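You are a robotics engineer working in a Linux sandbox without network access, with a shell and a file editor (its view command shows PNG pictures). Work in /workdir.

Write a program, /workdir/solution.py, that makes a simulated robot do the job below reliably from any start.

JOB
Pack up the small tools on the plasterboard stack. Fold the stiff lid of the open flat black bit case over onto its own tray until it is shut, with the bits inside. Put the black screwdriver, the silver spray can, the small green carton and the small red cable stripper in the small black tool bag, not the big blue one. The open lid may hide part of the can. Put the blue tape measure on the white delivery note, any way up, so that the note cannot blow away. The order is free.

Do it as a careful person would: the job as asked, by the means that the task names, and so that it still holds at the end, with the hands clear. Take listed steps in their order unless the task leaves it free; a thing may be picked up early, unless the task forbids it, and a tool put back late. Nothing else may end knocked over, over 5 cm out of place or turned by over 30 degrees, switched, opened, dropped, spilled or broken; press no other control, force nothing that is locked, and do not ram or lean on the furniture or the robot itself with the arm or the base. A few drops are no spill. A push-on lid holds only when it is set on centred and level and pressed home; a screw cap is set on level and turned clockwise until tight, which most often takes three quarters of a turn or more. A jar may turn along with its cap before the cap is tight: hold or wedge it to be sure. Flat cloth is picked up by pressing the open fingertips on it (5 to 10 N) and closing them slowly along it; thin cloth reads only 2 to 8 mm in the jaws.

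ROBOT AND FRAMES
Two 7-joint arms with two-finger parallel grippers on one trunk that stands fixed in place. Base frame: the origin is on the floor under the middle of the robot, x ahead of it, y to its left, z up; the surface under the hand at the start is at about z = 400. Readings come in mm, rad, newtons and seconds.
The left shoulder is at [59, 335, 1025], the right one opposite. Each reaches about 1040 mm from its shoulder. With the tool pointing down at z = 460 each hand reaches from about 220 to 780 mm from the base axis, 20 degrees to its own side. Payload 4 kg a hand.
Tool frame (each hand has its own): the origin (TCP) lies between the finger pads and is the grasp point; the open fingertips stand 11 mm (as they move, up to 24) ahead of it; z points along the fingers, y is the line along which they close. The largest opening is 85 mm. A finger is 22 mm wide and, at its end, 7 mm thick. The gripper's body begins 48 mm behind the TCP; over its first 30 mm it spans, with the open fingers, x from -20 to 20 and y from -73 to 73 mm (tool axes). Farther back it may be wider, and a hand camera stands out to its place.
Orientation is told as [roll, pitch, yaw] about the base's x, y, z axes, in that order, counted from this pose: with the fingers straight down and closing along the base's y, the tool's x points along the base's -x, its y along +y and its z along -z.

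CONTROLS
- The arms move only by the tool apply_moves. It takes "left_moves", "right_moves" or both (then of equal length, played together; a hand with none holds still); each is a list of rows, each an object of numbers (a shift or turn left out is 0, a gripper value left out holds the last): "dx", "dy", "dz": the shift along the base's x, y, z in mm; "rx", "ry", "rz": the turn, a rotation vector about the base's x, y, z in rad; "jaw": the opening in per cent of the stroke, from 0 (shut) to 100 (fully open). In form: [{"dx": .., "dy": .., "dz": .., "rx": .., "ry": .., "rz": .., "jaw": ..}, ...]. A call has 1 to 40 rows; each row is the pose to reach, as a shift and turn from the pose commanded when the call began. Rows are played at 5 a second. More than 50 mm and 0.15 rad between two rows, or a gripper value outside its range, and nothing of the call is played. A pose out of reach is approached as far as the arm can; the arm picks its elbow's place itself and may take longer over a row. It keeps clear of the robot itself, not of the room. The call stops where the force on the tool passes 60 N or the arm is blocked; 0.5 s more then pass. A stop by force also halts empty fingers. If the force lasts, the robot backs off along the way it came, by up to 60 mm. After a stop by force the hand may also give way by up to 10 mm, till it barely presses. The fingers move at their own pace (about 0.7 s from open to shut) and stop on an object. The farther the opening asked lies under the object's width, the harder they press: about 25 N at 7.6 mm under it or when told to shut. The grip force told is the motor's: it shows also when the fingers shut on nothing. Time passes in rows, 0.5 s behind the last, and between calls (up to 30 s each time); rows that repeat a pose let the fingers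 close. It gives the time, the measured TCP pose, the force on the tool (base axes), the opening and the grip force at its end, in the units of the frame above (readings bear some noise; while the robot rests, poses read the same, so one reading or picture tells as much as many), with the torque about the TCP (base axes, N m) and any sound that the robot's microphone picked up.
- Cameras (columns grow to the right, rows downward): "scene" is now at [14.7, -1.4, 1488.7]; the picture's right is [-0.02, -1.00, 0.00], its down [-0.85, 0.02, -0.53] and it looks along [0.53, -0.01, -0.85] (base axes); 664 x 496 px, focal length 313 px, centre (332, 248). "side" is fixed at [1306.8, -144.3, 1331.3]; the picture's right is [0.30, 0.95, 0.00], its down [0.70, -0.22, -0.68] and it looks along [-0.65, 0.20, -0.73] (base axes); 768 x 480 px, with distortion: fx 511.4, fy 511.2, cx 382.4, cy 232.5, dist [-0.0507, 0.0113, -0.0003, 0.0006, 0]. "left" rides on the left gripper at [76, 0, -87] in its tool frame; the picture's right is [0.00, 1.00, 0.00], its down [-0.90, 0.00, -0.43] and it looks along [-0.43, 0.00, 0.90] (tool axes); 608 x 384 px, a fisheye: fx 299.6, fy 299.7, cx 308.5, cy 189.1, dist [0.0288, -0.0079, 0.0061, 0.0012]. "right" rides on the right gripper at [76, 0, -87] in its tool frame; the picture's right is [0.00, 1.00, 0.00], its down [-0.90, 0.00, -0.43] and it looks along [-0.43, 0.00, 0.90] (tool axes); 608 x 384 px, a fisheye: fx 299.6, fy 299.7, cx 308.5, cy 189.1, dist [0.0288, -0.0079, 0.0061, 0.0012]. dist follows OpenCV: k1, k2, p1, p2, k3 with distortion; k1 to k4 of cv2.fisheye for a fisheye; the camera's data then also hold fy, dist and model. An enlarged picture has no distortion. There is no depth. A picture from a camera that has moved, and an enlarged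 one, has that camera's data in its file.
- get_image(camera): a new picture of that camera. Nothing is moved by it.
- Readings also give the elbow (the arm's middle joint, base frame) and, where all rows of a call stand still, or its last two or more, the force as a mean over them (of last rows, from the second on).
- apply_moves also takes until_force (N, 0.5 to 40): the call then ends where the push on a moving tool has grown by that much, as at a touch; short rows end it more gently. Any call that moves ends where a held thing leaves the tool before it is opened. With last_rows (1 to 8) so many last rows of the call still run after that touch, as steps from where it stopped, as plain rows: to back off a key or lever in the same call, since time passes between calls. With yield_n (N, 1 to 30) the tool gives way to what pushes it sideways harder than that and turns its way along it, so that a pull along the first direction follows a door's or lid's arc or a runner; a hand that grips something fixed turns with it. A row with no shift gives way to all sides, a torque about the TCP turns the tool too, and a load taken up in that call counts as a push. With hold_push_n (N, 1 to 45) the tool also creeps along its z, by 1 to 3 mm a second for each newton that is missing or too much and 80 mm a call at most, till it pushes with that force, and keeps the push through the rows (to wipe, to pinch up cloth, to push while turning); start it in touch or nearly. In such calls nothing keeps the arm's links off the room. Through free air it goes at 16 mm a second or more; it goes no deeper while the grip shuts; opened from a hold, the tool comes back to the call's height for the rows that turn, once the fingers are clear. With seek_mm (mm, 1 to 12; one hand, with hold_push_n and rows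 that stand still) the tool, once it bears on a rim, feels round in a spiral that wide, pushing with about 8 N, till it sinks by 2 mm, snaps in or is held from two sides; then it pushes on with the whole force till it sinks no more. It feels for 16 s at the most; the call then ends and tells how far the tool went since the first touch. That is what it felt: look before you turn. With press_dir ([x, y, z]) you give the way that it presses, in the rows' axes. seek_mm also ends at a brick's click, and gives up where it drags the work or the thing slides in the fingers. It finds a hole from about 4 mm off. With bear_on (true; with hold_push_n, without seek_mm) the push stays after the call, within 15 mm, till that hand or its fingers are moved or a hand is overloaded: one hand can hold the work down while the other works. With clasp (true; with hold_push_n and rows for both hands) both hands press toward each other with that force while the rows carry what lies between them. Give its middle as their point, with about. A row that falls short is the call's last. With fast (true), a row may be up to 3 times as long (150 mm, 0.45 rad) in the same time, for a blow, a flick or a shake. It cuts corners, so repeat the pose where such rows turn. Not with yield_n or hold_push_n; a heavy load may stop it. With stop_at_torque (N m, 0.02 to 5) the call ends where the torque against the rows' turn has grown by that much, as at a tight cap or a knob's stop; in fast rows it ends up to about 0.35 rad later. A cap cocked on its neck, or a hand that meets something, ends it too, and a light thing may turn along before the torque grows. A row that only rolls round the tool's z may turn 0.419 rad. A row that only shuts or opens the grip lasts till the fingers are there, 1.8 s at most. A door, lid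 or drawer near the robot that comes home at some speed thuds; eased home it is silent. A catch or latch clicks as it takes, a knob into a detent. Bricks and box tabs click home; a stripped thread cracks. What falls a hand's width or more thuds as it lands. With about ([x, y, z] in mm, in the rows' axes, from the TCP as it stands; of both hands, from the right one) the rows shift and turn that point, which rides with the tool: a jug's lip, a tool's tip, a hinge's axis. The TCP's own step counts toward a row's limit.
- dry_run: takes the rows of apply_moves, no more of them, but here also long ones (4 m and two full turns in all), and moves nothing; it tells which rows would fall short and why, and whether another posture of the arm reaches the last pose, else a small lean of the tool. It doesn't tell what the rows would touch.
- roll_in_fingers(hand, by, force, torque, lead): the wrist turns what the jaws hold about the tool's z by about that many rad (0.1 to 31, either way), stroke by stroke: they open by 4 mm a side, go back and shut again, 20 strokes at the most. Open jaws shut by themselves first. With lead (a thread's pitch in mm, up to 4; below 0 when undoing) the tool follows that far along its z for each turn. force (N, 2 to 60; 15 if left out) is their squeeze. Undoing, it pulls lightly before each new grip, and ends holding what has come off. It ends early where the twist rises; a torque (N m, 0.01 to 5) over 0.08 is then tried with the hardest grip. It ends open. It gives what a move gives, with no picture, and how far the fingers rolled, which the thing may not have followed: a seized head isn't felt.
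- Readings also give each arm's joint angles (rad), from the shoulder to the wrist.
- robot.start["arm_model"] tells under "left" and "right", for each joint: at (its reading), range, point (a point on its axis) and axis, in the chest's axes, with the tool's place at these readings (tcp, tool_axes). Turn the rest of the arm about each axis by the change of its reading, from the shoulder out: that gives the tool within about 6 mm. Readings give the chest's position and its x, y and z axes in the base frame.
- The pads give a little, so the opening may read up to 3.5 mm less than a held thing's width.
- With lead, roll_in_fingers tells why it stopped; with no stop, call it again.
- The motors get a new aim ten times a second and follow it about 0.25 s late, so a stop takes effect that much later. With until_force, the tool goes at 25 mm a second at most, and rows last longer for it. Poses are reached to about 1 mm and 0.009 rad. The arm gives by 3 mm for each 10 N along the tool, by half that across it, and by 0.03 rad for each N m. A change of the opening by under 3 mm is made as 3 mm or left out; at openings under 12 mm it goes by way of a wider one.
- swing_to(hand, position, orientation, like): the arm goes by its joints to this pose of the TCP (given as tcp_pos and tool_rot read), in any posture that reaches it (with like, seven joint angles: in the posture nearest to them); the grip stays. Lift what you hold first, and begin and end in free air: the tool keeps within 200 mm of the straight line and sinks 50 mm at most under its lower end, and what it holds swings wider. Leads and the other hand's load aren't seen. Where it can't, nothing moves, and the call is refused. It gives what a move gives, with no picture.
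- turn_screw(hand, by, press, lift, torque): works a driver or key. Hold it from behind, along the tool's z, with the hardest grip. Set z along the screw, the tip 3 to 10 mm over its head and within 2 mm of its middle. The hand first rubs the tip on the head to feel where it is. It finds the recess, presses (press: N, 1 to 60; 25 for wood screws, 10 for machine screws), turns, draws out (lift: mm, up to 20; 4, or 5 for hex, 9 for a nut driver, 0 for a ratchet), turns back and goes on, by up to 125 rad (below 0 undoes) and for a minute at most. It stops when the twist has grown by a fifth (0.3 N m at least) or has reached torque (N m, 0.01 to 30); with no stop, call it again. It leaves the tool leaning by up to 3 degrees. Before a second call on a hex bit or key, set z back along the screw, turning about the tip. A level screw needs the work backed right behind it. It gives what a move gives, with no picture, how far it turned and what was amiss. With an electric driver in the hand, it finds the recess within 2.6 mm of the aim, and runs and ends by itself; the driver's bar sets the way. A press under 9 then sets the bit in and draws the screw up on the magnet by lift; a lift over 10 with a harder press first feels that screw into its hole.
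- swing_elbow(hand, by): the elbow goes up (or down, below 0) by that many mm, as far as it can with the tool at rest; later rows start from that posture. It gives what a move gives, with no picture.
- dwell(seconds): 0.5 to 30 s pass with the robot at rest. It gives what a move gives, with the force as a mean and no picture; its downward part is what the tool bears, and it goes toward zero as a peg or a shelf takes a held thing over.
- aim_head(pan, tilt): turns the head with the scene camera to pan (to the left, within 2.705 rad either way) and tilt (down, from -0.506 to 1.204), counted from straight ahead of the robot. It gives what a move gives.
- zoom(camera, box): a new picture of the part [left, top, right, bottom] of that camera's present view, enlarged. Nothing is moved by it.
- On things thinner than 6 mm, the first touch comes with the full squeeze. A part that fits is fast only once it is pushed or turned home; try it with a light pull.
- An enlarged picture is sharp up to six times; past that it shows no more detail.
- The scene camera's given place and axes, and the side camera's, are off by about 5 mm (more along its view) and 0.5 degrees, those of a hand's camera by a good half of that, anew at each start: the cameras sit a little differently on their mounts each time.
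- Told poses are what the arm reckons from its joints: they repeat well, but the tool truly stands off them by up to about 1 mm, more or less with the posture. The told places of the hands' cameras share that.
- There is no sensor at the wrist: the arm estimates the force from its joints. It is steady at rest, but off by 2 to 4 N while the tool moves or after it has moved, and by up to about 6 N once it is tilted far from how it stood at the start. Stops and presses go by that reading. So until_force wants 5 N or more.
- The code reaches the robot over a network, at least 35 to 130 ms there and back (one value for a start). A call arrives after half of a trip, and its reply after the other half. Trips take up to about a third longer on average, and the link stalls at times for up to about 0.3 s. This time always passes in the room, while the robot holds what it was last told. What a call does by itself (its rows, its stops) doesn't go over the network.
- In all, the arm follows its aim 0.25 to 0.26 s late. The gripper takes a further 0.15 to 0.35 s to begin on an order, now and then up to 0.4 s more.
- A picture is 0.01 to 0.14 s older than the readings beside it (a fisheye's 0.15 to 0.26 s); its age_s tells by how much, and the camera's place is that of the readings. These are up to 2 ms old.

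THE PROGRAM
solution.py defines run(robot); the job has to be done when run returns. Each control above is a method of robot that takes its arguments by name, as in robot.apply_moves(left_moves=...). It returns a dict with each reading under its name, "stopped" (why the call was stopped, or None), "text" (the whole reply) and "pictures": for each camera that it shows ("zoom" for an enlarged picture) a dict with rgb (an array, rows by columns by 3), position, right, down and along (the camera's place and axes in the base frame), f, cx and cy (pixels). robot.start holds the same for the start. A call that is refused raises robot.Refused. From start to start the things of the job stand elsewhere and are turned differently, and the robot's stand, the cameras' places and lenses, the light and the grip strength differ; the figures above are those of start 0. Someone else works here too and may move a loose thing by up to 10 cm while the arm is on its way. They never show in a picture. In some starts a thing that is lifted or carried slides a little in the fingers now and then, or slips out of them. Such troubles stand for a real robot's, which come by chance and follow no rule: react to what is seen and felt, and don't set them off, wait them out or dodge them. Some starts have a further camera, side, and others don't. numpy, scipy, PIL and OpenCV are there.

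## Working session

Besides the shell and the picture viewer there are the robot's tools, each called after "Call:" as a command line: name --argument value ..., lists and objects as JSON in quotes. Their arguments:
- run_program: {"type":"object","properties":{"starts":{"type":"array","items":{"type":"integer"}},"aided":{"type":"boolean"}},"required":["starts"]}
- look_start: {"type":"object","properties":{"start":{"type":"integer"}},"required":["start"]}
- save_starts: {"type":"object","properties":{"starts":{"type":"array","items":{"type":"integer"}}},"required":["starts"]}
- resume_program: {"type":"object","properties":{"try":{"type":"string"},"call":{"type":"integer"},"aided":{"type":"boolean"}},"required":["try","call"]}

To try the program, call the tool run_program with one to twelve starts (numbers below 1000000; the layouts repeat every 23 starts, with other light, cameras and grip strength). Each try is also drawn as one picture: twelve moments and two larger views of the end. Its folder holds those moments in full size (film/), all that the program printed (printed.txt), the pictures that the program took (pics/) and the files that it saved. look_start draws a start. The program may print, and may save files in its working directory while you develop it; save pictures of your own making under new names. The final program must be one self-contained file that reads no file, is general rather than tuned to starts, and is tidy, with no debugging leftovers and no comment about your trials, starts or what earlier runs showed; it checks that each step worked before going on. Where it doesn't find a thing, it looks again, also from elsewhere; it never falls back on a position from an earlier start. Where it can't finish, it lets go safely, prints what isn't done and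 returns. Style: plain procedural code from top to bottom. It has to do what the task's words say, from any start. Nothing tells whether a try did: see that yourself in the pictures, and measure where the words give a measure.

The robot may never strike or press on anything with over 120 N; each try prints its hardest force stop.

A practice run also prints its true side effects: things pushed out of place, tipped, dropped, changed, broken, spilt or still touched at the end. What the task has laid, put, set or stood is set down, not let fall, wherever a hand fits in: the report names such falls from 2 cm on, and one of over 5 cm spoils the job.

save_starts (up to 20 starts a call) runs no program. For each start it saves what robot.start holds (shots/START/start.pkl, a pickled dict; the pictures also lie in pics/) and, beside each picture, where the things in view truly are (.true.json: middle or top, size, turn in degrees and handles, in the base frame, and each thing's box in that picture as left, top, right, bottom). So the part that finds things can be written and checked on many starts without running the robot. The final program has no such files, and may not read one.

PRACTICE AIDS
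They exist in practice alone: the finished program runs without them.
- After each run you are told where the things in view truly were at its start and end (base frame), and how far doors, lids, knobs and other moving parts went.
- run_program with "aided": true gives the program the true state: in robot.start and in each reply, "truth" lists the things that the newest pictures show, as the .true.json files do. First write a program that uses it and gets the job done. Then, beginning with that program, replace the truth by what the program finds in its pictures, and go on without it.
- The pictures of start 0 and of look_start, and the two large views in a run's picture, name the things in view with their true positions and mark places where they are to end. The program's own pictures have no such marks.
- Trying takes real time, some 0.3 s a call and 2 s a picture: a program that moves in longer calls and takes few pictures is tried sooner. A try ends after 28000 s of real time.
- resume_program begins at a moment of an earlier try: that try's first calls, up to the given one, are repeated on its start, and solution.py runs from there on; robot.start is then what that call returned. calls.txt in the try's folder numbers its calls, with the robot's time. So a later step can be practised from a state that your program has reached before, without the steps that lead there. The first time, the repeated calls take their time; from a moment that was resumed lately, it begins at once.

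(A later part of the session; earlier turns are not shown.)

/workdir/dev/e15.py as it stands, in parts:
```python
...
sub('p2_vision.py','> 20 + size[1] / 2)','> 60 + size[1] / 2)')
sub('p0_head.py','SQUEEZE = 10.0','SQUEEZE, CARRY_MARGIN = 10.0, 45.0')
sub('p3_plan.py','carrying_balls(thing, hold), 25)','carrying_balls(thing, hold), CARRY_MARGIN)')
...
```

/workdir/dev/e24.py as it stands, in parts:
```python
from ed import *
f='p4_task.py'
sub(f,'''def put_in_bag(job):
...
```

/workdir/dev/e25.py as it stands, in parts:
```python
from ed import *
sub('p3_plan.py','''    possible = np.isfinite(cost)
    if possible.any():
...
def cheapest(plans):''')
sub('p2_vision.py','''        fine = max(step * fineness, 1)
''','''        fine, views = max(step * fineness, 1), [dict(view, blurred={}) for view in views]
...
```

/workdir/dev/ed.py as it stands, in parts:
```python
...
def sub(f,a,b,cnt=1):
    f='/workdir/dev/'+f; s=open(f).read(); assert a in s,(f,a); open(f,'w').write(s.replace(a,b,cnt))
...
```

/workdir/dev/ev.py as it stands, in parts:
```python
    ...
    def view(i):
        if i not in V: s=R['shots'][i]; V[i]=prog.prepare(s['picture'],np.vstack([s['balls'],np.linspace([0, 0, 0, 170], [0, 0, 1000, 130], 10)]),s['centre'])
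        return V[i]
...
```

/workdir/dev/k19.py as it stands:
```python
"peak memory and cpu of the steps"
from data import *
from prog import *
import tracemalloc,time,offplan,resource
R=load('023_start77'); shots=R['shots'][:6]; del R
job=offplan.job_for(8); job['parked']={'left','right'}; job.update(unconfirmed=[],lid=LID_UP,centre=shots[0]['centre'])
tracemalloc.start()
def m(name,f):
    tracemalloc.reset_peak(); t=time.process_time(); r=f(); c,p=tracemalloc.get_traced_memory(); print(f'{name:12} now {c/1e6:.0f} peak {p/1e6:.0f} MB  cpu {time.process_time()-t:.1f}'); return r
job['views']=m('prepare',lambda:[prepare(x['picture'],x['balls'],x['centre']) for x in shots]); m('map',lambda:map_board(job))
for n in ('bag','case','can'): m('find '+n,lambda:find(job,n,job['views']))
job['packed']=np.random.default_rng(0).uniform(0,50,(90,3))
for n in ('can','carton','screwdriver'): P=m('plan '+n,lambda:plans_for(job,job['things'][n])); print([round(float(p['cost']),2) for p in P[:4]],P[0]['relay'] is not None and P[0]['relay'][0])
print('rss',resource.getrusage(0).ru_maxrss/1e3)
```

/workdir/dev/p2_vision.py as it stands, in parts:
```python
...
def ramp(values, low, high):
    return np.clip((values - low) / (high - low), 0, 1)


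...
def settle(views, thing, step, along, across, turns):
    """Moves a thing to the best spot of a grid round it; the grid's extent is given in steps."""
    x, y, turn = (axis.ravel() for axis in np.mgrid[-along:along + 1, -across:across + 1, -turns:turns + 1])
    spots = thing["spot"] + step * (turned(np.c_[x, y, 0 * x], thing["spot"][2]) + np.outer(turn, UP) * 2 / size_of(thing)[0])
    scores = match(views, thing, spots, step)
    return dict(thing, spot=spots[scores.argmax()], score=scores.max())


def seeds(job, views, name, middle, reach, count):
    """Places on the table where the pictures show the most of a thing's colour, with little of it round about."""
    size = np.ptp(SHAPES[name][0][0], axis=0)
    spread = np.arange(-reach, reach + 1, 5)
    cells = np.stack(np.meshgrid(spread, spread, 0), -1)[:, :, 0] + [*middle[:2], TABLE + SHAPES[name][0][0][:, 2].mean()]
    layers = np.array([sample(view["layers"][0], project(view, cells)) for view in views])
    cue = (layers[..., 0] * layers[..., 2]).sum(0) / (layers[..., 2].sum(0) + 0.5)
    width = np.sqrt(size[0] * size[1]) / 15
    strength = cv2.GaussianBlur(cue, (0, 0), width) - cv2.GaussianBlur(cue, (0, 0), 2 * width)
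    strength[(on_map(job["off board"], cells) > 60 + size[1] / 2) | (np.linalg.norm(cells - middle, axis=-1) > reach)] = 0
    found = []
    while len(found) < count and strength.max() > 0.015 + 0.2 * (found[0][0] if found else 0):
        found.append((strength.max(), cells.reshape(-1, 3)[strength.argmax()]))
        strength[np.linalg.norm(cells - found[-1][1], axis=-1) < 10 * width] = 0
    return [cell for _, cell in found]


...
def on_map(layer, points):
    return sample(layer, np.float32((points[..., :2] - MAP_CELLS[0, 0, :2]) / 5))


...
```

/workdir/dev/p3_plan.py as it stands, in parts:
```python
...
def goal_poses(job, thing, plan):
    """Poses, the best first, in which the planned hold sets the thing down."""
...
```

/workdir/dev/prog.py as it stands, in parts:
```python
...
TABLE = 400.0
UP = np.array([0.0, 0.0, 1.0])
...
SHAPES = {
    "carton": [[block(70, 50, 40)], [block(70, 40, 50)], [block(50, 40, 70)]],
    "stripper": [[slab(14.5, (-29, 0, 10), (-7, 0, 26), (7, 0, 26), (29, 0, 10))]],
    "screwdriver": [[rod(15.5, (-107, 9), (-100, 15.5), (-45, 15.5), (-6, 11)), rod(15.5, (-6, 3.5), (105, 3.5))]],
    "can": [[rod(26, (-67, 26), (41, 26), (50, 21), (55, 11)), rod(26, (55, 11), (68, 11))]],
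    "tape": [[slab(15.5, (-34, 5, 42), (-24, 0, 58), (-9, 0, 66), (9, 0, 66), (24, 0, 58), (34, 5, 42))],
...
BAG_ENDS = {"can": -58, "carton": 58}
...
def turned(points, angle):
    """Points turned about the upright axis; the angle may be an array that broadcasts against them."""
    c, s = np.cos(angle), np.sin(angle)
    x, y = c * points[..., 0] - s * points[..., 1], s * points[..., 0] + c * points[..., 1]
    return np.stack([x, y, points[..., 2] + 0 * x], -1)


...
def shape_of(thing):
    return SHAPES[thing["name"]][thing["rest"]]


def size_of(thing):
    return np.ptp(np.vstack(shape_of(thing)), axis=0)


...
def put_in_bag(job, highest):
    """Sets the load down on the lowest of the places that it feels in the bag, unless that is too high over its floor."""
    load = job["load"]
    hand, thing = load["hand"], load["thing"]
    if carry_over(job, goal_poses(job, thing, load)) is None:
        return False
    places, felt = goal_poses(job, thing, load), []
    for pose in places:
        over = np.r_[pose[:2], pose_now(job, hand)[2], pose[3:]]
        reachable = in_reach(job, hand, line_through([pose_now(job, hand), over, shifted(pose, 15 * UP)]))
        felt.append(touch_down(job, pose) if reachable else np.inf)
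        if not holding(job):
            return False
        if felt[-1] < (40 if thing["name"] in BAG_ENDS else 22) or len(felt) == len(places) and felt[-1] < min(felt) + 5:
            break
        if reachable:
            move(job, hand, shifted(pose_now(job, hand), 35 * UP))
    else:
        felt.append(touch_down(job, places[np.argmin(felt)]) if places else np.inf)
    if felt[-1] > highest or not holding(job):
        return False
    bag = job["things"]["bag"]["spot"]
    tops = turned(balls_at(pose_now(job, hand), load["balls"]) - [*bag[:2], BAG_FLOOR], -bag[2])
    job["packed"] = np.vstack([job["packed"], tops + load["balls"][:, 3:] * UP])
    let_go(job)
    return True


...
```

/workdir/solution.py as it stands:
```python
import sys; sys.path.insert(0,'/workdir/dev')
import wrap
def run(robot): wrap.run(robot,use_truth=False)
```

```bash
cd /workdir/dev; awk 'length>125{print FILENAME": "FNR": "length}' prog.py; python3 - <<'EOF'
import ast,re,collections
s=open('/workdir/dev/prog.py').read(); t=ast.parse(s)
names=[n.name for n in t.body if isinstance(n,ast.FunctionDef)]
for n in t.body:
    if isinstance(n,ast.Assign):
        for x in ast.walk(n.targets[0]):
            if isinstance(x,ast.Name): names.append(x.id)
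for n in names:
    if len(re.findall(r'\b'+n+r'\b',s))<2: print('unused',n)
for f in t.body:
    if isinstance(f,ast.FunctionDef):
        st={x.id for x in ast.walk(f) if isinstance(x,ast.Name) and isinstance(x.ctx,ast.Store)}|{a.arg for a in f.args.args}
        ld={x.id for x in ast.walk(f) if isinstance(x,ast.Name) and isinstance(x.ctx,ast.Load)}
        if st-ld-{'_'}: print(f.name,st-ld)
print(len(names))
EOF
cp prog.py /workdir/solution.py; cp prog.py old/sol_024.py; cat summ.sh
```

```text
prog.py: 500: 128
prog.py: 520: 126
prog.py: 571: 126
prog.py: 889: 126
unused run
152
for r in "$@"; do echo -n "$(basename $r)"; awk '/> deliver/{printf " | %s:",substr($3,1,4)} /< touch_down/{printf " %.0f",$3} /give_up_load None/{printf " GIVEUP"} /< take False/{printf " TAKEFAIL"} /> survey/{printf " S"} /< shut_case/{printf " case:%s",$3}' $r/log.txt; echo; done
```

```bash
cd /workdir/dev; for n in 500 520 571 889; do sed -n ${n}p prog.py; done; awk 'length>120' prog.py | wc -l
```

```text
    loops = [outline(view, placed(part, thing["spot"]), int(np.ptp(part, axis=0).sum() ** 0.5 * 3)) for part in shape_of(thing)]
    """The marks of the bare metal can: lengthwise streaks, a narrow glint that is strongest on its shoulder, and its neck."""
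    spots = thing["spot"] + step * (turned(np.c_[x, y, 0 * x], thing["spot"][2]) + np.outer(turn, UP) * 2 / size_of(thing)[0])
        takes += [(i, costs[i], {"hand": hand, "hold": holds[i], "grasp": grasps[i]}) for i in np.flatnonzero(costs < np.inf)]
21
```

```bash
cd /workdir/dev; awk 'length>120{print FNR": "$0}' prog.py
```

```text
77:     "big bag": [[mirrored((240, 165, 0), (278, 100, 0), (220, 186, 85), (277, 130, 128), (150, 150, 215), (250, 118, 255))]],
429:     """From a picture's log colours against the board: its sharp edges, and how much each pixel looks like each thing."""
464:         weight = (usable * ramp(np.abs(off.mean(-1) + 0.06), 0.27, 0.17) * ramp(np.ptp(off, axis=-1), 0.1, 0.05))[..., None]
500:     loops = [outline(view, placed(part, thing["spot"]), int(np.ptp(part, axis=0).sum() ** 0.5 * 3)) for part in shape_of(thing)]
506:         free = [all(cv2.pointPolygonTest(other, tuple(map(float, pixel)), False) < 0 for other in pixels if other is not own)
520:     """The marks of the bare metal can: lengthwise streaks, a narrow glint that is strongest on its shoulder, and its neck."""
530:         total += peak * (seen * glint).max(1) + (seen * (np.stack([glint, plain, relief, crosswise], -1) @ weights)).mean(1)
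551:             view["blurred"][blur] = [cv2.GaussianBlur(layers, (0, 0), max(blur - 0.7, 0.3)) for layers in view["layers"]]
571:     spots = thing["spot"] + step * (turned(np.c_[x, y, 0 * x], thing["spot"][2]) + np.outer(turn, UP) * 2 / size_of(thing)[0])
580:     cells = np.stack(np.meshgrid(spread, spread, 0), -1)[:, :, 0] + [*middle[:2], TABLE + SHAPES[name][0][0][:, 2].mean()]
585:     strength[(on_map(job["off board"], cells) > 60 + size[1] / 2) | (np.linalg.norm(cells - middle, axis=-1) > reach)] = 0
619:     doubts = sum(other["name"] == name and np.linalg.norm((spot - other["spot"])[:2]) < 60 for other in job["unconfirmed"])
639:         kept += [settle(views, dict(thing, spot=thing["spot"] + turn * UP), fine, int(size_of(thing)[0] / 2 / fine), 1, 0)
701:     """Makes sure that a thing's place is known: it is looked for in the last survey, then in new ones from other heights."""
712:     """Renews the place of a known thing with a hand's camera, or drops it if it is not seen. Gives how far it was off."""
736:     level = {"can": 26, "screwdriver": 15.5, "stripper": 20, "tape": max(height - 22, height / 2)}.get(name, height - 11)
889:         takes += [(i, costs[i], {"hand": hand, "hold": holds[i], "grasp": grasps[i]}) for i in np.flatnonzero(costs < np.inf)]
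959:     """Paths on which the jaws hold the lid's edge and turn with it. They bear on the hinge, so that the tray stays put."""
1178:     """Feels its way over a pose and down. Gives how far above the pose the load came to bear; infinite if it did not."""
1209:     """Sets the load down on the lowest of the places that it feels in the bag, unless that is too high over its floor."""
1221:         if felt[-1] < (40 if thing["name"] in BAG_ENDS else 22) or len(felt) == len(places) and felt[-1] < min(felt) + 5:
```

```bash
cd /workdir/dev; cat > e26.py <<'EOF'
from ed import *
sub('p0_head.py','''(220, 186, 85), (277, 130, 128), (150, 150, 215), (250, 118, 255))]],''','''(220, 186, 85), (277, 130, 128),
                          (150, 150, 215), (250, 118, 255))]],''')
V='p2_vision.py'
sub(V,"From a picture's log colours against the board: its sharp edges, and how much each pixel looks like each thing.","From log colours against the board: the sharp edges, and how much each pixel looks like each thing.")
sub(V,'''        weight = (usable * ramp(np.abs(off.mean(-1) + 0.06), 0.27, 0.17) * ramp(np.ptp(off, axis=-1), 0.1, 0.05))[..., None]
''','''        like_board = ramp(np.abs(off.mean(-1) + 0.06), 0.27, 0.17) * ramp(np.ptp(off, axis=-1), 0.1, 0.05)
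        weight = (usable * like_board)[..., None]
''')
sub(V,'''int(np.ptp(part, axis=0).sum() ** 0.5 * 3)) for part in shape_of(thing)]''','''int(np.ptp(part, axis=0).sum() ** 0.5 * 3))
             for part in shape_of(thing)]''')
sub(V,'''        free = [all(cv2.pointPolygonTest(other, tuple(map(float, pixel)), False) < 0 for other in pixels if other is not own)
''','''        others = [other for other in pixels if other is not own]
        free = [all(cv2.pointPolygonTest(other, tuple(map(float, pixel)), False) < 0 for other in others)
''')
sub(V,"The marks of the bare metal can: lengthwise streaks, a narrow glint that is strongest on its shoulder, and its neck.","The marks of the bare metal can: lengthwise streaks, a narrow glint, strongest on its shoulder, and its neck.")
sub(V,'''        total += peak * (seen * glint).max(1) + (seen * (np.stack([glint, plain, relief, crosswise], -1) @ weights)).mean(1)
''','''        texture = np.stack([glint, plain, relief, crosswise], -1) @ weights
        total += peak * (seen * glint).max(1) + (seen * texture).mean(1)
''')
sub(V,'''            view["blurred"][blur] = [cv2.GaussianBlur(layers, (0, 0), max(blur - 0.7, 0.3)) for layers in view["layers"]]''','''            view["blurred"][blur] = [cv2.GaussianBlur(maps, (0, 0), max(blur - 0.7, 0.3)) for maps in view["layers"]]''')
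sub(V,'''    spots = thing["spot"] + step * (turned(np.c_[x, y, 0 * x], thing["spot"][2]) + np.outer(turn, UP) * 2 / size_of(thing)[0])
''','''    steps = turned(np.c_[x, y, 0 * x], thing["spot"][2]) + np.outer(turn, UP) * 2 / size_of(thing)[0]
    spots = thing["spot"] + step * steps
''')
sub(V,'''    size = np.ptp(SHAPES[name][0][0], axis=0)
    spread = np.arange(-reach, reach + 1, 5)
    cells = np.stack(np.meshgrid(spread, spread, 0), -1)[:, :, 0] + [*middle[:2], TABLE + SHAPES[name][0][0][:, 2].mean()]
''','''    body = SHAPES[name][0][0]
    size, spread = np.ptp(body, axis=0), np.arange(-reach, reach + 1, 5)
    cells = np.stack(np.meshgrid(spread, spread, 0), -1)[:, :, 0] + [*middle[:2], TABLE + body[:, 2].mean()]
''')
sub(V,'''    strength[(on_map(job["off board"], cells) > 60 + size[1] / 2) | (np.linalg.norm(cells - middle, axis=-1) > reach)] = 0
''','''    strength[on_map(job["off board"], cells) > 60 + size[1] / 2] = 0
    strength[np.linalg.norm(cells - middle, axis=-1) > reach] = 0
''')
sub(V,'''    doubts = sum(other["name"] == name and np.linalg.norm((spot - other["spot"])[:2]) < 60 for other in job["unconfirmed"])''','''    doubts = sum(other["name"] == name and np.linalg.norm((spot - other["spot"])[:2]) < 60
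                 for other in job["unconfirmed"])''')
sub(V,'''        kept += [settle(views, dict(thing, spot=thing["spot"] + turn * UP), fine, int(size_of(thing)[0] / 2 / fine), 1, 0)
                 for thing in kept[:1] for turn in (0, np.pi)]
''','''        for thing, turn in itertools.product(kept[:1], (0, np.pi)):
            half_length = int(size_of(thing)[0] / 2 / fine)
            kept.append(settle(views, dict(thing, spot=thing["spot"] + turn * UP), fine, half_length, 1, 0))
''')
P='p3_plan.py'
sub(P,"Makes sure that a thing's place is known: it is looked for in the last survey, then in new ones from other heights.","Makes sure that a thing's place is known: it is looked for in the last survey, then in new ones, also lower.")
sub(P,"Renews the place of a known thing with a hand's camera, or drops it if it is not seen. Gives how far it was off.","Renews a known thing's place with a hand's camera, or drops it if it is not seen. Gives how far it was off.")
sub(P,'''    level = {"can": 26, "screwdriver": 15.5, "stripper": 20, "tape": max(height - 22, height / 2)}.get(name, height - 11)
''','''    level = {"can": 26, "screwdriver": 15.5, "stripper": 20, "carton": height - 11,
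             "tape": max(height - 22, height / 2)}[name]
''')
sub(P,'''"grasp": grasps[i]}) for i in np.flatnonzero(costs < np.inf)]''','''"grasp": grasps[i]})
                  for i in np.flatnonzero(costs < np.inf)]''')
sub(P,"Paths on which the jaws hold the lid's edge and turn with it. They bear on the hinge, so that the tray stays put.","Paths on which the jaws hold the lid's edge and turn with it, bearing on the hinge so that the tray stays.")
T='p4_task.py'
sub(T,"Feels its way over a pose and down. Gives how far above the pose the load came to bear; infinite if it did not.","Feels its way over a pose and down. Gives how far above it the load came to bear; infinite if it did not.")
sub(T,"Sets the load down on the lowest of the places that it feels in the bag, unless that is too high over its floor.","Sets the load down on the lowest of the places that it feels in the bag, unless that is too high.")
sub(T,'''        if felt[-1] < (40 if thing["name"] in BAG_ENDS else 22) or len(felt) == len(places) and felt[-1] < min(felt) + 5:
''','''        if felt[-1] < low_enough or len(felt) == len(places) and felt[-1] < min(felt) + 5:
''')
sub(T,'''    places, felt = goal_poses(job, thing, load), []
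''','''    places, felt, low_enough = goal_poses(job, thing, load), [], 40 if thing["name"] in BAG_ENDS else 22
''')
EOF
python3 e26.py; python3 build.py; awk 'length>120{print FNR": "$0}' prog.py; python3 k19.py; grep -n "holds_for" prog.py
cp prog.py /workdir/solution.py; cp prog.py old/sol_024.py
```

```text
prepare      now 84 peak 101 MB  cpu 0.8
map          now 85 peak 121 MB  cpu 0.4
find bag     now 86 peak 157 MB  cpu 6.8
find case    now 86 peak 163 MB  cpu 6.5
find can     now 86 peak 157 MB  cpu 6.4
plan can     now 86 peak 98 MB  cpu 7.2
[21.65, 22.54, 22.61, 23.75] [ 540.   -200.      2.09]
plan carton  now 86 peak 98 MB  cpu 5.3
[14.64, 17.34, 17.45, 17.5] False
plan screwdriver now 86 peak 98 MB  cpu 5.2
[16.42, 16.96, 17.14, 17.21] False
rss 266.48
742:def holds_for(thing):
891:    holds, dislike = holds_for(thing)
1017:    spots, holds = thing["spot"] + shifts, holds_for(thing)[0]
```

Call:
run_program --starts '[97,98,99,100,101,102,103,104,105,106,107,108]'

```text
start 97: the program ran to its end; ended at 556 s after 266 calls; force stops 0; side effects: none; picture: runs/024_start97/film.png
truly, at the start (base frame, mm): bit case lid middle [608.0, -213.0, 468.0], turned to 100.0 degrees (shut 0.0, open 110.0); flat screwdriver middle [397.0, 89.0, 415.0], turned -140.0 degrees; small tool bag top [748.0, 322.0, 421.0], turned -39.0 degrees; silicone spray can middle [773.0, -230.0, 426.0], turned -81.0 degrees; cable stripper middle [517.0, 121.0, 413.0], turned -119.0 degrees; panel pins box middle [332.0, -340.0, 420.0], turned -56.0 degrees; tape measure middle [587.0, -310.0, 433.0], turned -11.0 degrees; delivery note middle [403.0, -78.0, 400.0], its own corners [[313.0, -84.0, 400.0], [379.0, -165.0, 400.0], [494.0, -71.0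, 400.0], [427.0, 10.0, 400.0]], 100% lying open
truly, at the end (base frame, mm): bit case lid middle [565.0, -146.0, 419.0], turned to -0.0 degrees (shut 0.0, open 110.0); flat screwdriver middle [721.0, 318.0, 455.0], turned 116.0 degrees; small tool bag top [749.0, 322.0, 421.0], turned -39.0 degrees; silicone spray can middle [734.0, 380.0, 476.0], turned -99.0 degrees; cable stripper middle [784.0, 275.0, 434.0], turned -54.0 degrees; panel pins box middle [817.0, 279.0, 476.0], turned -66.0 degrees; tape measure middle [405.0, -74.0, 434.0], turned -21.0 degrees; delivery note middle [403.0, -78.0, 400.0], its own corners [[312.0, -84.0, 400.0], [379.0, -165.0, 400.0], [493.0, -71.0, 400.0], [427.0, 10.0, 400.0]], 100% lying open
truly, parts that move: bit case lid turns from 0 (shut) to 110 (open) degrees: 100 at the start, -0 to 101.4 on the way, -0 at the end

start 98: the program ran to its end; ended at 473 s after 218 calls; force stops 0; side effects: none; picture: runs/024_start98/film.png
truly, at the start (base frame, mm): bit case lid middle [631.0, 329.0, 468.0], turned to 100.0 degrees (shut 0.0, open 110.0); flat screwdriver middle [271.0, 304.0, 415.0], turned 104.0 degrees; small tool bag top [352.0, 807.0, 421.0], turned 6.0 degrees; silicone spray can middle [759.0, 434.0, 426.0], turned -36.0 degrees; cable stripper middle [606.0, 685.0, 413.0], turned 31.0 degrees; panel pins box middle [486.0, 81.0, 420.0], turned 70.0 degrees; tape measure middle [732.0, 49.0, 433.0], turned -44.0 degrees; delivery note middle [390.0, 280.0, 400.0], its own corners [[331.0, 211.0, 400.0], [435.0, 201.0, 400.0], [449.0, 349.0, 400.0], [345.0, 359.0, 400.0]], 100% lying open; small tool bag middle [352.0, 807.0, 497.0], turned 6.0 degrees; water pump pliers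 middle [358.0, 757.0, 429.0], turned 6.0 degrees
truly, at the end (base frame, mm): bit case lid middle [554.0, 344.0, 419.0], turned to -0.0 degrees (shut 0.0, open 110.0); flat screwdriver middle [359.0, 803.0, 454.0], turned 8.0 degrees; small tool bag top [352.0, 807.0, 421.0], turned 6.0 degrees; silicone spray can middle [314.0, 824.0, 473.0], turned 99.0 degrees; cable stripper middle [381.0, 763.0, 450.0], turned -153.0 degrees; panel pins box middle [410.0, 777.0, 467.0], turned -16.0 degrees; tape measure middle [400.0, 292.0, 434.0], turned -126.0 degrees; delivery note middle [390.0, 280.0, 400.0], its own corners [[331.0, 211.0, 400.0], [435.0, 201.0, 400.0], [449.0, 349.0, 400.0], [345.0, 359.0, 400.0]], 100% lying open
truly, parts that move: bit case lid turns from 0 (shut) to 110 (open) degrees: 100 at the start, -0 to 101.3 on the way, -0 at the end; socket set box left catch turns from 0 (shut) to 70 (open) degrees: 0 at the start, 0 to 0 on the way, 0 at the end

start 99: the program ran to its end; ended at 569 s after 263 calls; force stops 0; side effects: none; picture: runs/024_start99/film.png
truly, at the start (base frame, mm): bit case lid middle [679.0, -214.0, 468.0], turned to 100.0 degrees (shut 0.0, open 110.0); flat screwdriver middle [506.0, 57.0, 415.0], turned -47.0 degrees; small tool bag top [819.0, 322.0, 421.0], turned -39.0 degrees; silicone spray can middle [843.0, -230.0, 426.0], turned -81.0 degrees; cable stripper middle [701.0, 87.0, 413.0], turned 160.0 degrees; panel pins box middle [338.0, -263.0, 420.0], turned 43.0 degrees; tape measure middle [433.0, -269.0, 433.0], turned 28.0 degrees; delivery note middle [474.0, -78.0, 400.0], its own corners [[383.0, -84.0, 400.0], [450.0, -165.0, 400.0], [564.0, -71.0, 400.0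], [498.0, 10.0, 400.0]], 100% lying open
truly, at the end (base frame, mm): bit case lid middle [638.0, -149.0, 419.0], turned to -0.0 degrees (shut 0.0, open 110.0); flat screwdriver middle [797.0, 308.0, 446.0], turned 164.0 degrees; small tool bag top [819.0, 321.0, 421.0], turned -39.0 degrees; silicone spray can middle [789.0, 368.0, 474.0], turned -77.0 degrees; cable stripper middle [802.0, 336.0, 450.0], turned 180.0 degrees; panel pins box middle [819.0, 253.0, 462.0], turned 141.0 degrees; tape measure middle [476.0, -75.0, 434.0], turned 40.0 degrees; delivery note middle [473.0, -78.0, 400.0], its own corners [[383.0, -84.0, 400.0], [449.0, -166.0, 400.0], [564.0, -72.0, 400.0], [497.0, 9.0, 400.0]], 100% lying open
truly, parts that move: bit case lid turns from 0 (shut) to 110 (open) degrees: 100 at the start, -0 to 101.4 on the way, -0 at the end

start 100: the program ran to its end; ended at 463 s after 212 calls; force stops 0; side effects: none; picture: runs/024_start100/film.png
truly, at the start (base frame, mm): bit case lid middle [714.0, -178.0, 468.0], turned to 100.0 degrees (shut 0.0, open 110.0); flat screwdriver middle [558.0, 128.0, 415.0], turned 127.0 degrees; silicone spray can middle [879.0, -194.0, 426.0], turned -81.0 degrees; cable stripper middle [635.0, 163.0, 413.0], turned 136.0 degrees; panel pins box middle [343.0, -184.0, 420.0], turned -132.0 degrees; tape measure middle [411.0, -111.0, 433.0], turned 115.0 degrees; delivery note middle [509.0, -42.0, 400.0], its own corners [[419.0, -49.0, 400.0], [485.0, -130.0, 400.0], [600.0, -36.0, 400.0], [533.0, 45.0, 400.0]], 100% lying open; driver bit middle [634.0, -136.0, 407.0], turned -57.0 degrees; driver bit middle [648.0, -120.0, 407.0], turned -62.0 degrees; driver bit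 middle [676.0, -116.0, 407.0], turned -52.0 degrees
truly, at the end (base frame, mm): bit case lid middle [679.0, -112.0, 419.0], turned to -0.0 degrees (shut 0.0, open 110.0); flat screwdriver middle [883.0, 428.0, 429.0], turned 139.0 degrees; silicone spray can middle [814.0, 380.0, 455.0], turned -133.0 degrees; cable stripper middle [882.0, 402.0, 455.0], turned 135.0 degrees; panel pins box middle [910.0, 335.0, 474.0], turned -15.0 degrees; tape measure middle [515.0, -43.0, 433.0], turned 129.0 degrees; delivery note middle [509.0, -42.0, 400.0], its own corners [[419.0, -49.0, 400.0], [485.0, -130.0, 400.0], [600.0, -36.0, 400.0], [533.0, 45.0, 400.0]], 100% lying open
truly, parts that move: bit case lid turns from 0 (shut) to 110 (open) degrees: 100 at the start, -0 to 101.5 on the way, -0 at the end

start 101: the program ran to its end; ended at 710 s after 341 calls; force stops 0; side effects: none; picture: runs/024_start101/film.png
truly, at the start (base frame, mm): bit case lid middle [714.0, -178.0, 468.0], turned to 100.0 degrees (shut 0.0, open 110.0); flat screwdriver middle [601.0, 106.0, 415.0], turned -45.0 degrees; small tool bag top [854.0, 357.0, 421.0], turned -39.0 degrees; silicone spray can middle [879.0, -194.0, 426.0], turned -81.0 degrees; cable stripper middle [773.0, 87.0, 413.0], turned 142.0 degrees; panel pins box middle [594.0, -239.0, 420.0], turned 124.0 degrees; tape measure middle [604.0, -420.0, 433.0], turned 157.0 degrees; delivery note middle [509.0, -42.0, 400.0], its own corners [[419.0, -49.0, 400.0], [485.0, -130.0, 400.0], [600.0, -36.0, 400.0], [533.0, 45.0, 400.0]], 100% lying open; driver bit middle [634.0, -136.0, 407.0], turned -57.0 degrees
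truly, at the end (base frame, mm): bit case lid middle [680.0, -114.0, 419.0], turned to -0.0 degrees (shut 0.0, open 110.0); flat screwdriver middle [864.0, 337.0, 449.0], turned -42.0 degrees; small tool bag top [855.0, 357.0, 421.0], turned -39.0 degrees; silicone spray can middle [842.0, 425.0, 473.0], turned -127.0 degrees; cable stripper middle [879.0, 431.0, 436.0], turned 142.0 degrees; panel pins box middle [918.0, 342.0, 474.0], turned 149.0 degrees; tape measure middle [511.0, -41.0, 433.0], turned 160.0 degrees; delivery note middle [508.0, -43.0, 400.0], its own corners [[417.0, -49.0, 400.0], [484.0, -130.0, 400.0], [598.0, -36.0, 400.0], [532.0, 45.0, 400.0]], 100% lying open
truly, parts that move: bit case lid turns from 0 (shut) to 110 (open) degrees: 100 at the start, -0 to 102.1 on the way, -0 at the end

start 102: the program ran to its end; ended at 510 s after 249 calls; force stops 0; side effects: none; picture: runs/024_start102/film.png
truly, at the start (base frame, mm): bit case lid middle [644.0, -178.0, 468.0], turned to 100.0 degrees (shut 0.0, open 110.0); flat screwdriver middle [496.0, 135.0, 415.0], turned -65.0 degrees; small tool bag top [784.0, 357.0, 421.0], turned -39.0 degrees; silicone spray can middle [808.0, -195.0, 426.0], turned -81.0 degrees; cable stripper middle [650.0, 161.0, 413.0], turned -138.0 degrees; panel pins box middle [349.0, -271.0, 420.0], turned 21.0 degrees; tape measure middle [479.0, -388.0, 433.0], turned -80.0 degrees; delivery note middle [438.0, -42.0, 400.0], its own corners [[348.0, -49.0, 400.0], [415.0, -130.0, 400.0], [529.0, -36.0, 400.0], [462.0, 45.0, 400.0]], 100% lying open; frame sealant cartridge middle [681.0, -557.0, 570.0], turned -5.0 degrees
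truly, at the end (base frame, mm): bit case lid middle [605.0, -111.0, 419.0], turned to -0.0 degrees (shut 0.0, open 110.0); flat screwdriver middle [783.0, 365.0, 454.0], turned 116.0 degrees; small tool bag top [784.0, 357.0, 421.0], turned -39.0 degrees; silicone spray can middle [715.0, 382.0, 461.0], turned -152.0 degrees; cable stripper middle [827.0, 418.0, 436.0], turned 139.0 degrees; panel pins box middle [861.0, 325.0, 476.0], turned 125.0 degrees; tape measure middle [443.0, -39.0, 434.0], turned -51.0 degrees; delivery note middle [437.0, -44.0, 400.0], its own corners [[347.0, -50.0, 400.0], [413.0, -131.0, 400.0], [528.0, -38.0, 400.0], [462.0, 44.0, 400.0]], 100% lying open
truly, parts that move: bit case lid turns from 0 (shut) to 110 (open) degrees: 100 at the start, -0 to 101.7 on the way, -0 at the end

start 103: the program ran to its end; ended at 493 s after 234 calls; force stops 0; side effects: none; picture: runs/024_start103/film.png
truly, at the start (base frame, mm): bit case lid middle [679.0, -214.0, 468.0], turned to 100.0 degrees (shut 0.0, open 110.0); flat screwdriver middle [566.0, 71.0, 415.0], turned -45.0 degrees; small tool bag top [819.0, 322.0, 421.0], turned -39.0 degrees; silicone spray can middle [843.0, -230.0, 426.0], turned -81.0 degrees; cable stripper middle [719.0, 90.0, 413.0], turned 27.0 degrees; panel pins box middle [374.0, -244.0, 420.0], turned -51.0 degrees; tape measure middle [493.0, -216.0, 433.0], turned 128.0 degrees; delivery note middle [474.0, -78.0, 400.0], its own corners [[383.0, -84.0, 400.0], [450.0, -165.0, 400.0], [564.0, -71.0, 400.0], [498.0, 10.0, 400.0]], 100% lying open; coiled wire offcut middle [660.0, 223.0, 402.0]
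truly, at the end (base frame, mm): bit case lid middle [638.0, -149.0, 419.0], turned to -0.0 degrees (shut 0.0, open 110.0); flat screwdriver middle [808.0, 316.0, 436.0], turned -45.0 degrees; small tool bag top [819.0, 322.0, 421.0], turned -39.0 degrees; silicone spray can middle [802.0, 367.0, 475.0], turned -125.0 degrees; cable stripper middle [838.0, 305.0, 443.0], turned -42.0 degrees; panel pins box middle [858.0, 252.0, 468.0], turned -15.0 degrees; tape measure middle [475.0, -74.0, 434.0], turned 130.0 degrees; delivery note middle [474.0, -78.0, 400.0], its own corners [[383.0, -84.0, 400.0], [450.0, -165.0, 400.0], [564.0, -71.0, 400.0], [498.0, 10.0, 400.0]], 100% lying open
truly, parts that move: bit case lid turns from 0 (shut) to 110 (open) degrees: 100 at the start, -0 to 101.6 on the way, -0 at the end

start 104: the program ran to its end; ended at 515 s after 233 calls; force stops 0; side effects: none; picture: runs/024_start104/film.png
truly, at the start (base frame, mm): bit case lid middle [644.0, -249.0, 468.0], turned to 100.0 degrees (shut 0.0, open 110.0); flat screwdriver middle [532.0, 94.0, 415.0], turned 150.0 degrees; small tool bag top [784.0, 287.0, 421.0], turned -39.0 degrees; silicone spray can middle [808.0, -265.0, 426.0], turned -81.0 degrees; cable stripper middle [507.0, -6.0, 413.0], turned -20.0 degrees; panel pins box middle [403.0, -256.0, 420.0], turned -86.0 degrees; tape measure middle [496.0, -306.0, 433.0], turned 31.0 degrees; delivery note middle [438.0, -113.0, 400.0], its own corners [[348.0, -119.0, 400.0], [415.0, -200.0, 400.0], [529.0, -107.0, 400.0], [462.0, -25.0, 400.0]], 100% lying open; small tool bag middle [784.0, 286.0, 497.0], turned -39.0 degrees; water pump pliers middle [753.0, 247.0, 429.0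], turned -39.0 degrees; blue wire offcut middle [613.0, 255.0, 409.0]; coiled wire offcut middle [625.0, 188.0, 402.0]
truly, at the end (base frame, mm): bit case lid middle [603.0, -185.0, 419.0], turned to -0.0 degrees (shut 0.0, open 110.0); flat screwdriver middle [758.0, 271.0, 451.0], turned 165.0 degrees; small tool bag top [784.0, 286.0, 421.0], turned -39.0 degrees; silicone spray can middle [753.0, 335.0, 474.0], turned -126.0 degrees; cable stripper middle [738.0, 315.0, 441.0], turned -35.0 degrees; panel pins box middle [857.0, 299.0, 459.0], turned -39.0 degrees; tape measure middle [436.0, -114.0, 433.0], turned 39.0 degrees; delivery note middle [435.0, -114.0, 400.0], its own corners [[344.0, -120.0, 400.0], [411.0, -201.0, 400.0], [525.0, -108.0, 400.0], [459.0, -27.0, 400.0]], 100% lying open
truly, parts that move: bit case lid turns from 0 (shut) to 110 (open) degrees: 100 at the start, -0 to 101.4 on the way, -0 at the end

start 105: the program ran to its end; ended at 533 s after 249 calls; force stops 0; side effects: none; picture: runs/024_start105/film.png
truly, at the start (base frame, mm): bit case lid middle [679.0, -213.0, 468.0], turned to 100.0 degrees (shut 0.0, open 110.0); flat screwdriver middle [508.0, 94.0, 415.0], turned -144.0 degrees; small tool bag top [819.0, 322.0, 421.0], turned -39.0 degrees; silicone spray can middle [843.0, -230.0, 426.0], turned -81.0 degrees; cable stripper middle [740.0, 121.0, 413.0], turned -46.0 degrees; panel pins box middle [438.0, -316.0, 420.0], turned 54.0 degrees; tape measure middle [700.0, -370.0, 433.0], turned -136.0 degrees; delivery note middle [474.0, -78.0, 400.0], its own corners [[383.0, -84.0, 400.0], [450.0, -165.0, 400.0], [564.0, -71.0, 400.0], [498.0, 10.0, 400.0]], 100% lying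 open
truly, at the end (base frame, mm): bit case lid middle [641.0, -146.0, 419.0], turned to -0.0 degrees (shut 0.0, open 110.0); flat screwdriver middle [800.0, 293.0, 457.0], turned 166.0 degrees; small tool bag top [819.0, 322.0, 421.0], turned -39.0 degrees; silicone spray can middle [749.0, 352.0, 464.0], turned -134.0 degrees; cable stripper middle [857.0, 376.0, 436.0], turned -38.0 degrees; panel pins box middle [867.0, 220.0, 460.0], turned 140.0 degrees; tape measure middle [475.0, -77.0, 434.0], turned -81.0 degrees; delivery note middle [474.0, -78.0, 400.0], its own corners [[383.0, -84.0, 400.0], [450.0, -165.0, 400.0], [564.0, -71.0, 400.0], [498.0, 10.0, 400.0]], 100% lying open
truly, parts that move: bit case lid turns from 0 (shut) to 110 (open) degrees: 100 at the start, -0 to 101.4 on the way, -0 at the end

start 106: the program ran to its end; ended at 558 s after 257 calls; force stops 0; side effects: none; picture: runs/024_start106/film.png
truly, at the start (base frame, mm): bit case lid middle [644.0, -178.0, 468.0], turned to 100.0 degrees (shut 0.0, open 110.0); flat screwdriver middle [526.0, 146.0, 415.0], turned -22.0 degrees; small tool bag top [784.0, 357.0, 421.0], turned -39.0 degrees; silicone spray can middle [808.0, -195.0, 426.0], turned -81.0 degrees; cable stripper middle [707.0, 84.0, 413.0], turned -162.0 degrees; panel pins box middle [407.0, -319.0, 420.0], turned -142.0 degrees; tape measure middle [641.0, -248.0, 433.0], turned 172.0 degrees; delivery note middle [438.0, -42.0, 400.0], its own corners [[348.0, -49.0, 400.0], [415.0, -130.0, 400.0], [529.0, -36.0, 400.0], [462.0, 45.0, 400.0]], 100% lying open; coiled wire offcut middle [625.0, 258.0, 402.0]; blue wire offcut middle [613.0, 326.0, 409.0]; small tool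 bag middle [784.0, 357.0, 497.0], turned -39.0 degrees; water pump pliers middle [753.0, 317.0, 429.0], turned -39.0 degrees
truly, at the end (base frame, mm): bit case lid middle [597.0, -109.0, 419.0], turned to -0.0 degrees (shut 0.0, open 110.0); flat screwdriver middle [773.0, 369.0, 448.0], turned 128.0 degrees; small tool bag top [784.0, 357.0, 421.0], turned -39.0 degrees; silicone spray can middle [790.0, 432.0, 462.0], turned -129.0 degrees; cable stripper middle [749.0, 366.0, 445.0], turned 119.0 degrees; panel pins box middle [849.0, 303.0, 479.0], turned 116.0 degrees; tape measure middle [440.0, -39.0, 434.0], turned 159.0 degrees; delivery note middle [438.0, -42.0, 400.0], its own corners [[348.0, -49.0, 400.0], [415.0, -130.0, 400.0], [529.0, -36.0, 400.0], [462.0, 45.0, 400.0]], 100% lying open
truly, parts that move: bit case lid turns from 0 (shut) to 110 (open) degrees: 100 at the start, -0 to 102.1 on the way, -0 at the end

start 107: the program ran to its end; ended at 429 s after 207 calls; force stops 0; side effects: none; picture: runs/024_start107/film.png
truly, at the start (base frame, mm): bit case lid middle [581.0, 279.0, 468.0], turned to 100.0 degrees (shut 0.0, open 110.0); flat screwdriver middle [296.0, 373.0, 415.0], turned 5.0 degrees; small tool bag top [302.0, 757.0, 421.0], turned 6.0 degrees; silicone spray can middle [709.0, 384.0, 426.0], turned -36.0 degrees; cable stripper middle [570.0, 691.0, 413.0], turned -35.0 degrees; panel pins box middle [297.0, 114.0, 420.0], turned 172.0 degrees; tape measure middle [416.0, 107.0, 433.0], turned 2.0 degrees; delivery note middle [340.0, 230.0, 400.0], its own corners [[281.0, 161.0, 400.0], [385.0, 151.0, 400.0], [399.0, 299.0, 400.0], [295.0, 309.0, 400.0]], 100% lying open
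truly, at the end (base frame, mm): bit case lid middle [505.0, 293.0, 419.0], turned to -0.0 degrees (shut 0.0, open 110.0); flat screwdriver middle [307.0, 752.0, 434.0], turned 2.0 degrees; small tool bag top [302.0, 757.0, 421.0], turned 6.0 degrees; silicone spray can middle [248.0, 814.0, 465.0], turned 98.0 degrees; cable stripper middle [339.0, 712.0, 446.0], turned -174.0 degrees; panel pins box middle [342.0, 755.0, 459.0], turned 11.0 degrees; tape measure middle [338.0, 230.0, 434.0], turned -5.0 degrees; delivery note middle [340.0, 230.0, 400.0], its own corners [[280.0, 162.0, 400.0], [385.0, 151.0, 400.0], [399.0, 299.0, 400.0], [295.0, 309.0, 400.0]], 100% lying open
truly, parts that move: bit case lid turns from 0 (shut) to 110 (open) degrees: 100 at the start, -0 to 100.9 on the way, -0 at the end

start 108: the program ran to its end; ended at 507 s after 235 calls; force stops 0; side effects: none; picture: runs/024_start108/film.png
truly, at the start (base frame, mm): bit case lid middle [679.0, -213.0, 468.0], turned to 100.0 degrees (shut 0.0, open 110.0); flat screwdriver middle [549.0, 80.0, 415.0], turned 137.0 degrees; small tool bag top [819.0, 322.0, 421.0], turned -39.0 degrees; silicone spray can middle [843.0, -230.0, 426.0], turned -81.0 degrees; cable stripper middle [707.0, 81.0, 413.0], turned 159.0 degrees; panel pins box middle [303.0, -107.0, 420.0], turned 149.0 degrees; tape measure middle [527.0, -434.0, 433.0], turned -107.0 degrees; delivery note middle [474.0, -78.0, 400.0], its own corners [[383.0, -84.0, 400.0], [450.0, -165.0, 400.0], [564.0, -71.0, 400.0], [498.0, 10.0, 400.0]], 100% lying open; frame sealant cartridge middle [717.0, -592.0, 570.0], turned -5.0 degrees
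truly, at the end (base frame, mm): bit case lid middle [639.0, -146.0, 419.0], turned to -0.0 degrees (shut 0.0, open 110.0); flat screwdriver middle [797.0, 310.0, 446.0], turned 163.0 degrees; small tool bag top [819.0, 322.0, 421.0], turned -39.0 degrees; silicone spray can middle [777.0, 374.0, 473.0], turned -99.0 degrees; cable stripper middle [800.0, 334.0, 436.0], turned 152.0 degrees; panel pins box middle [887.0, 327.0, 470.0], turned -64.0 degrees; tape measure middle [477.0, -67.0, 434.0], turned -85.0 degrees; delivery note middle [474.0, -78.0, 400.0], its own corners [[383.0, -82.0, 400.0], [448.0, -165.0, 400.0], [564.0, -73.0, 400.0], [499.0, 10.0, 400.0]], 100% lying open
truly, parts that move: bit case lid turns from 0 (shut) to 110 (open) degrees: 100 at the start, -0 to 101.2 on the way, -0 at the end
```

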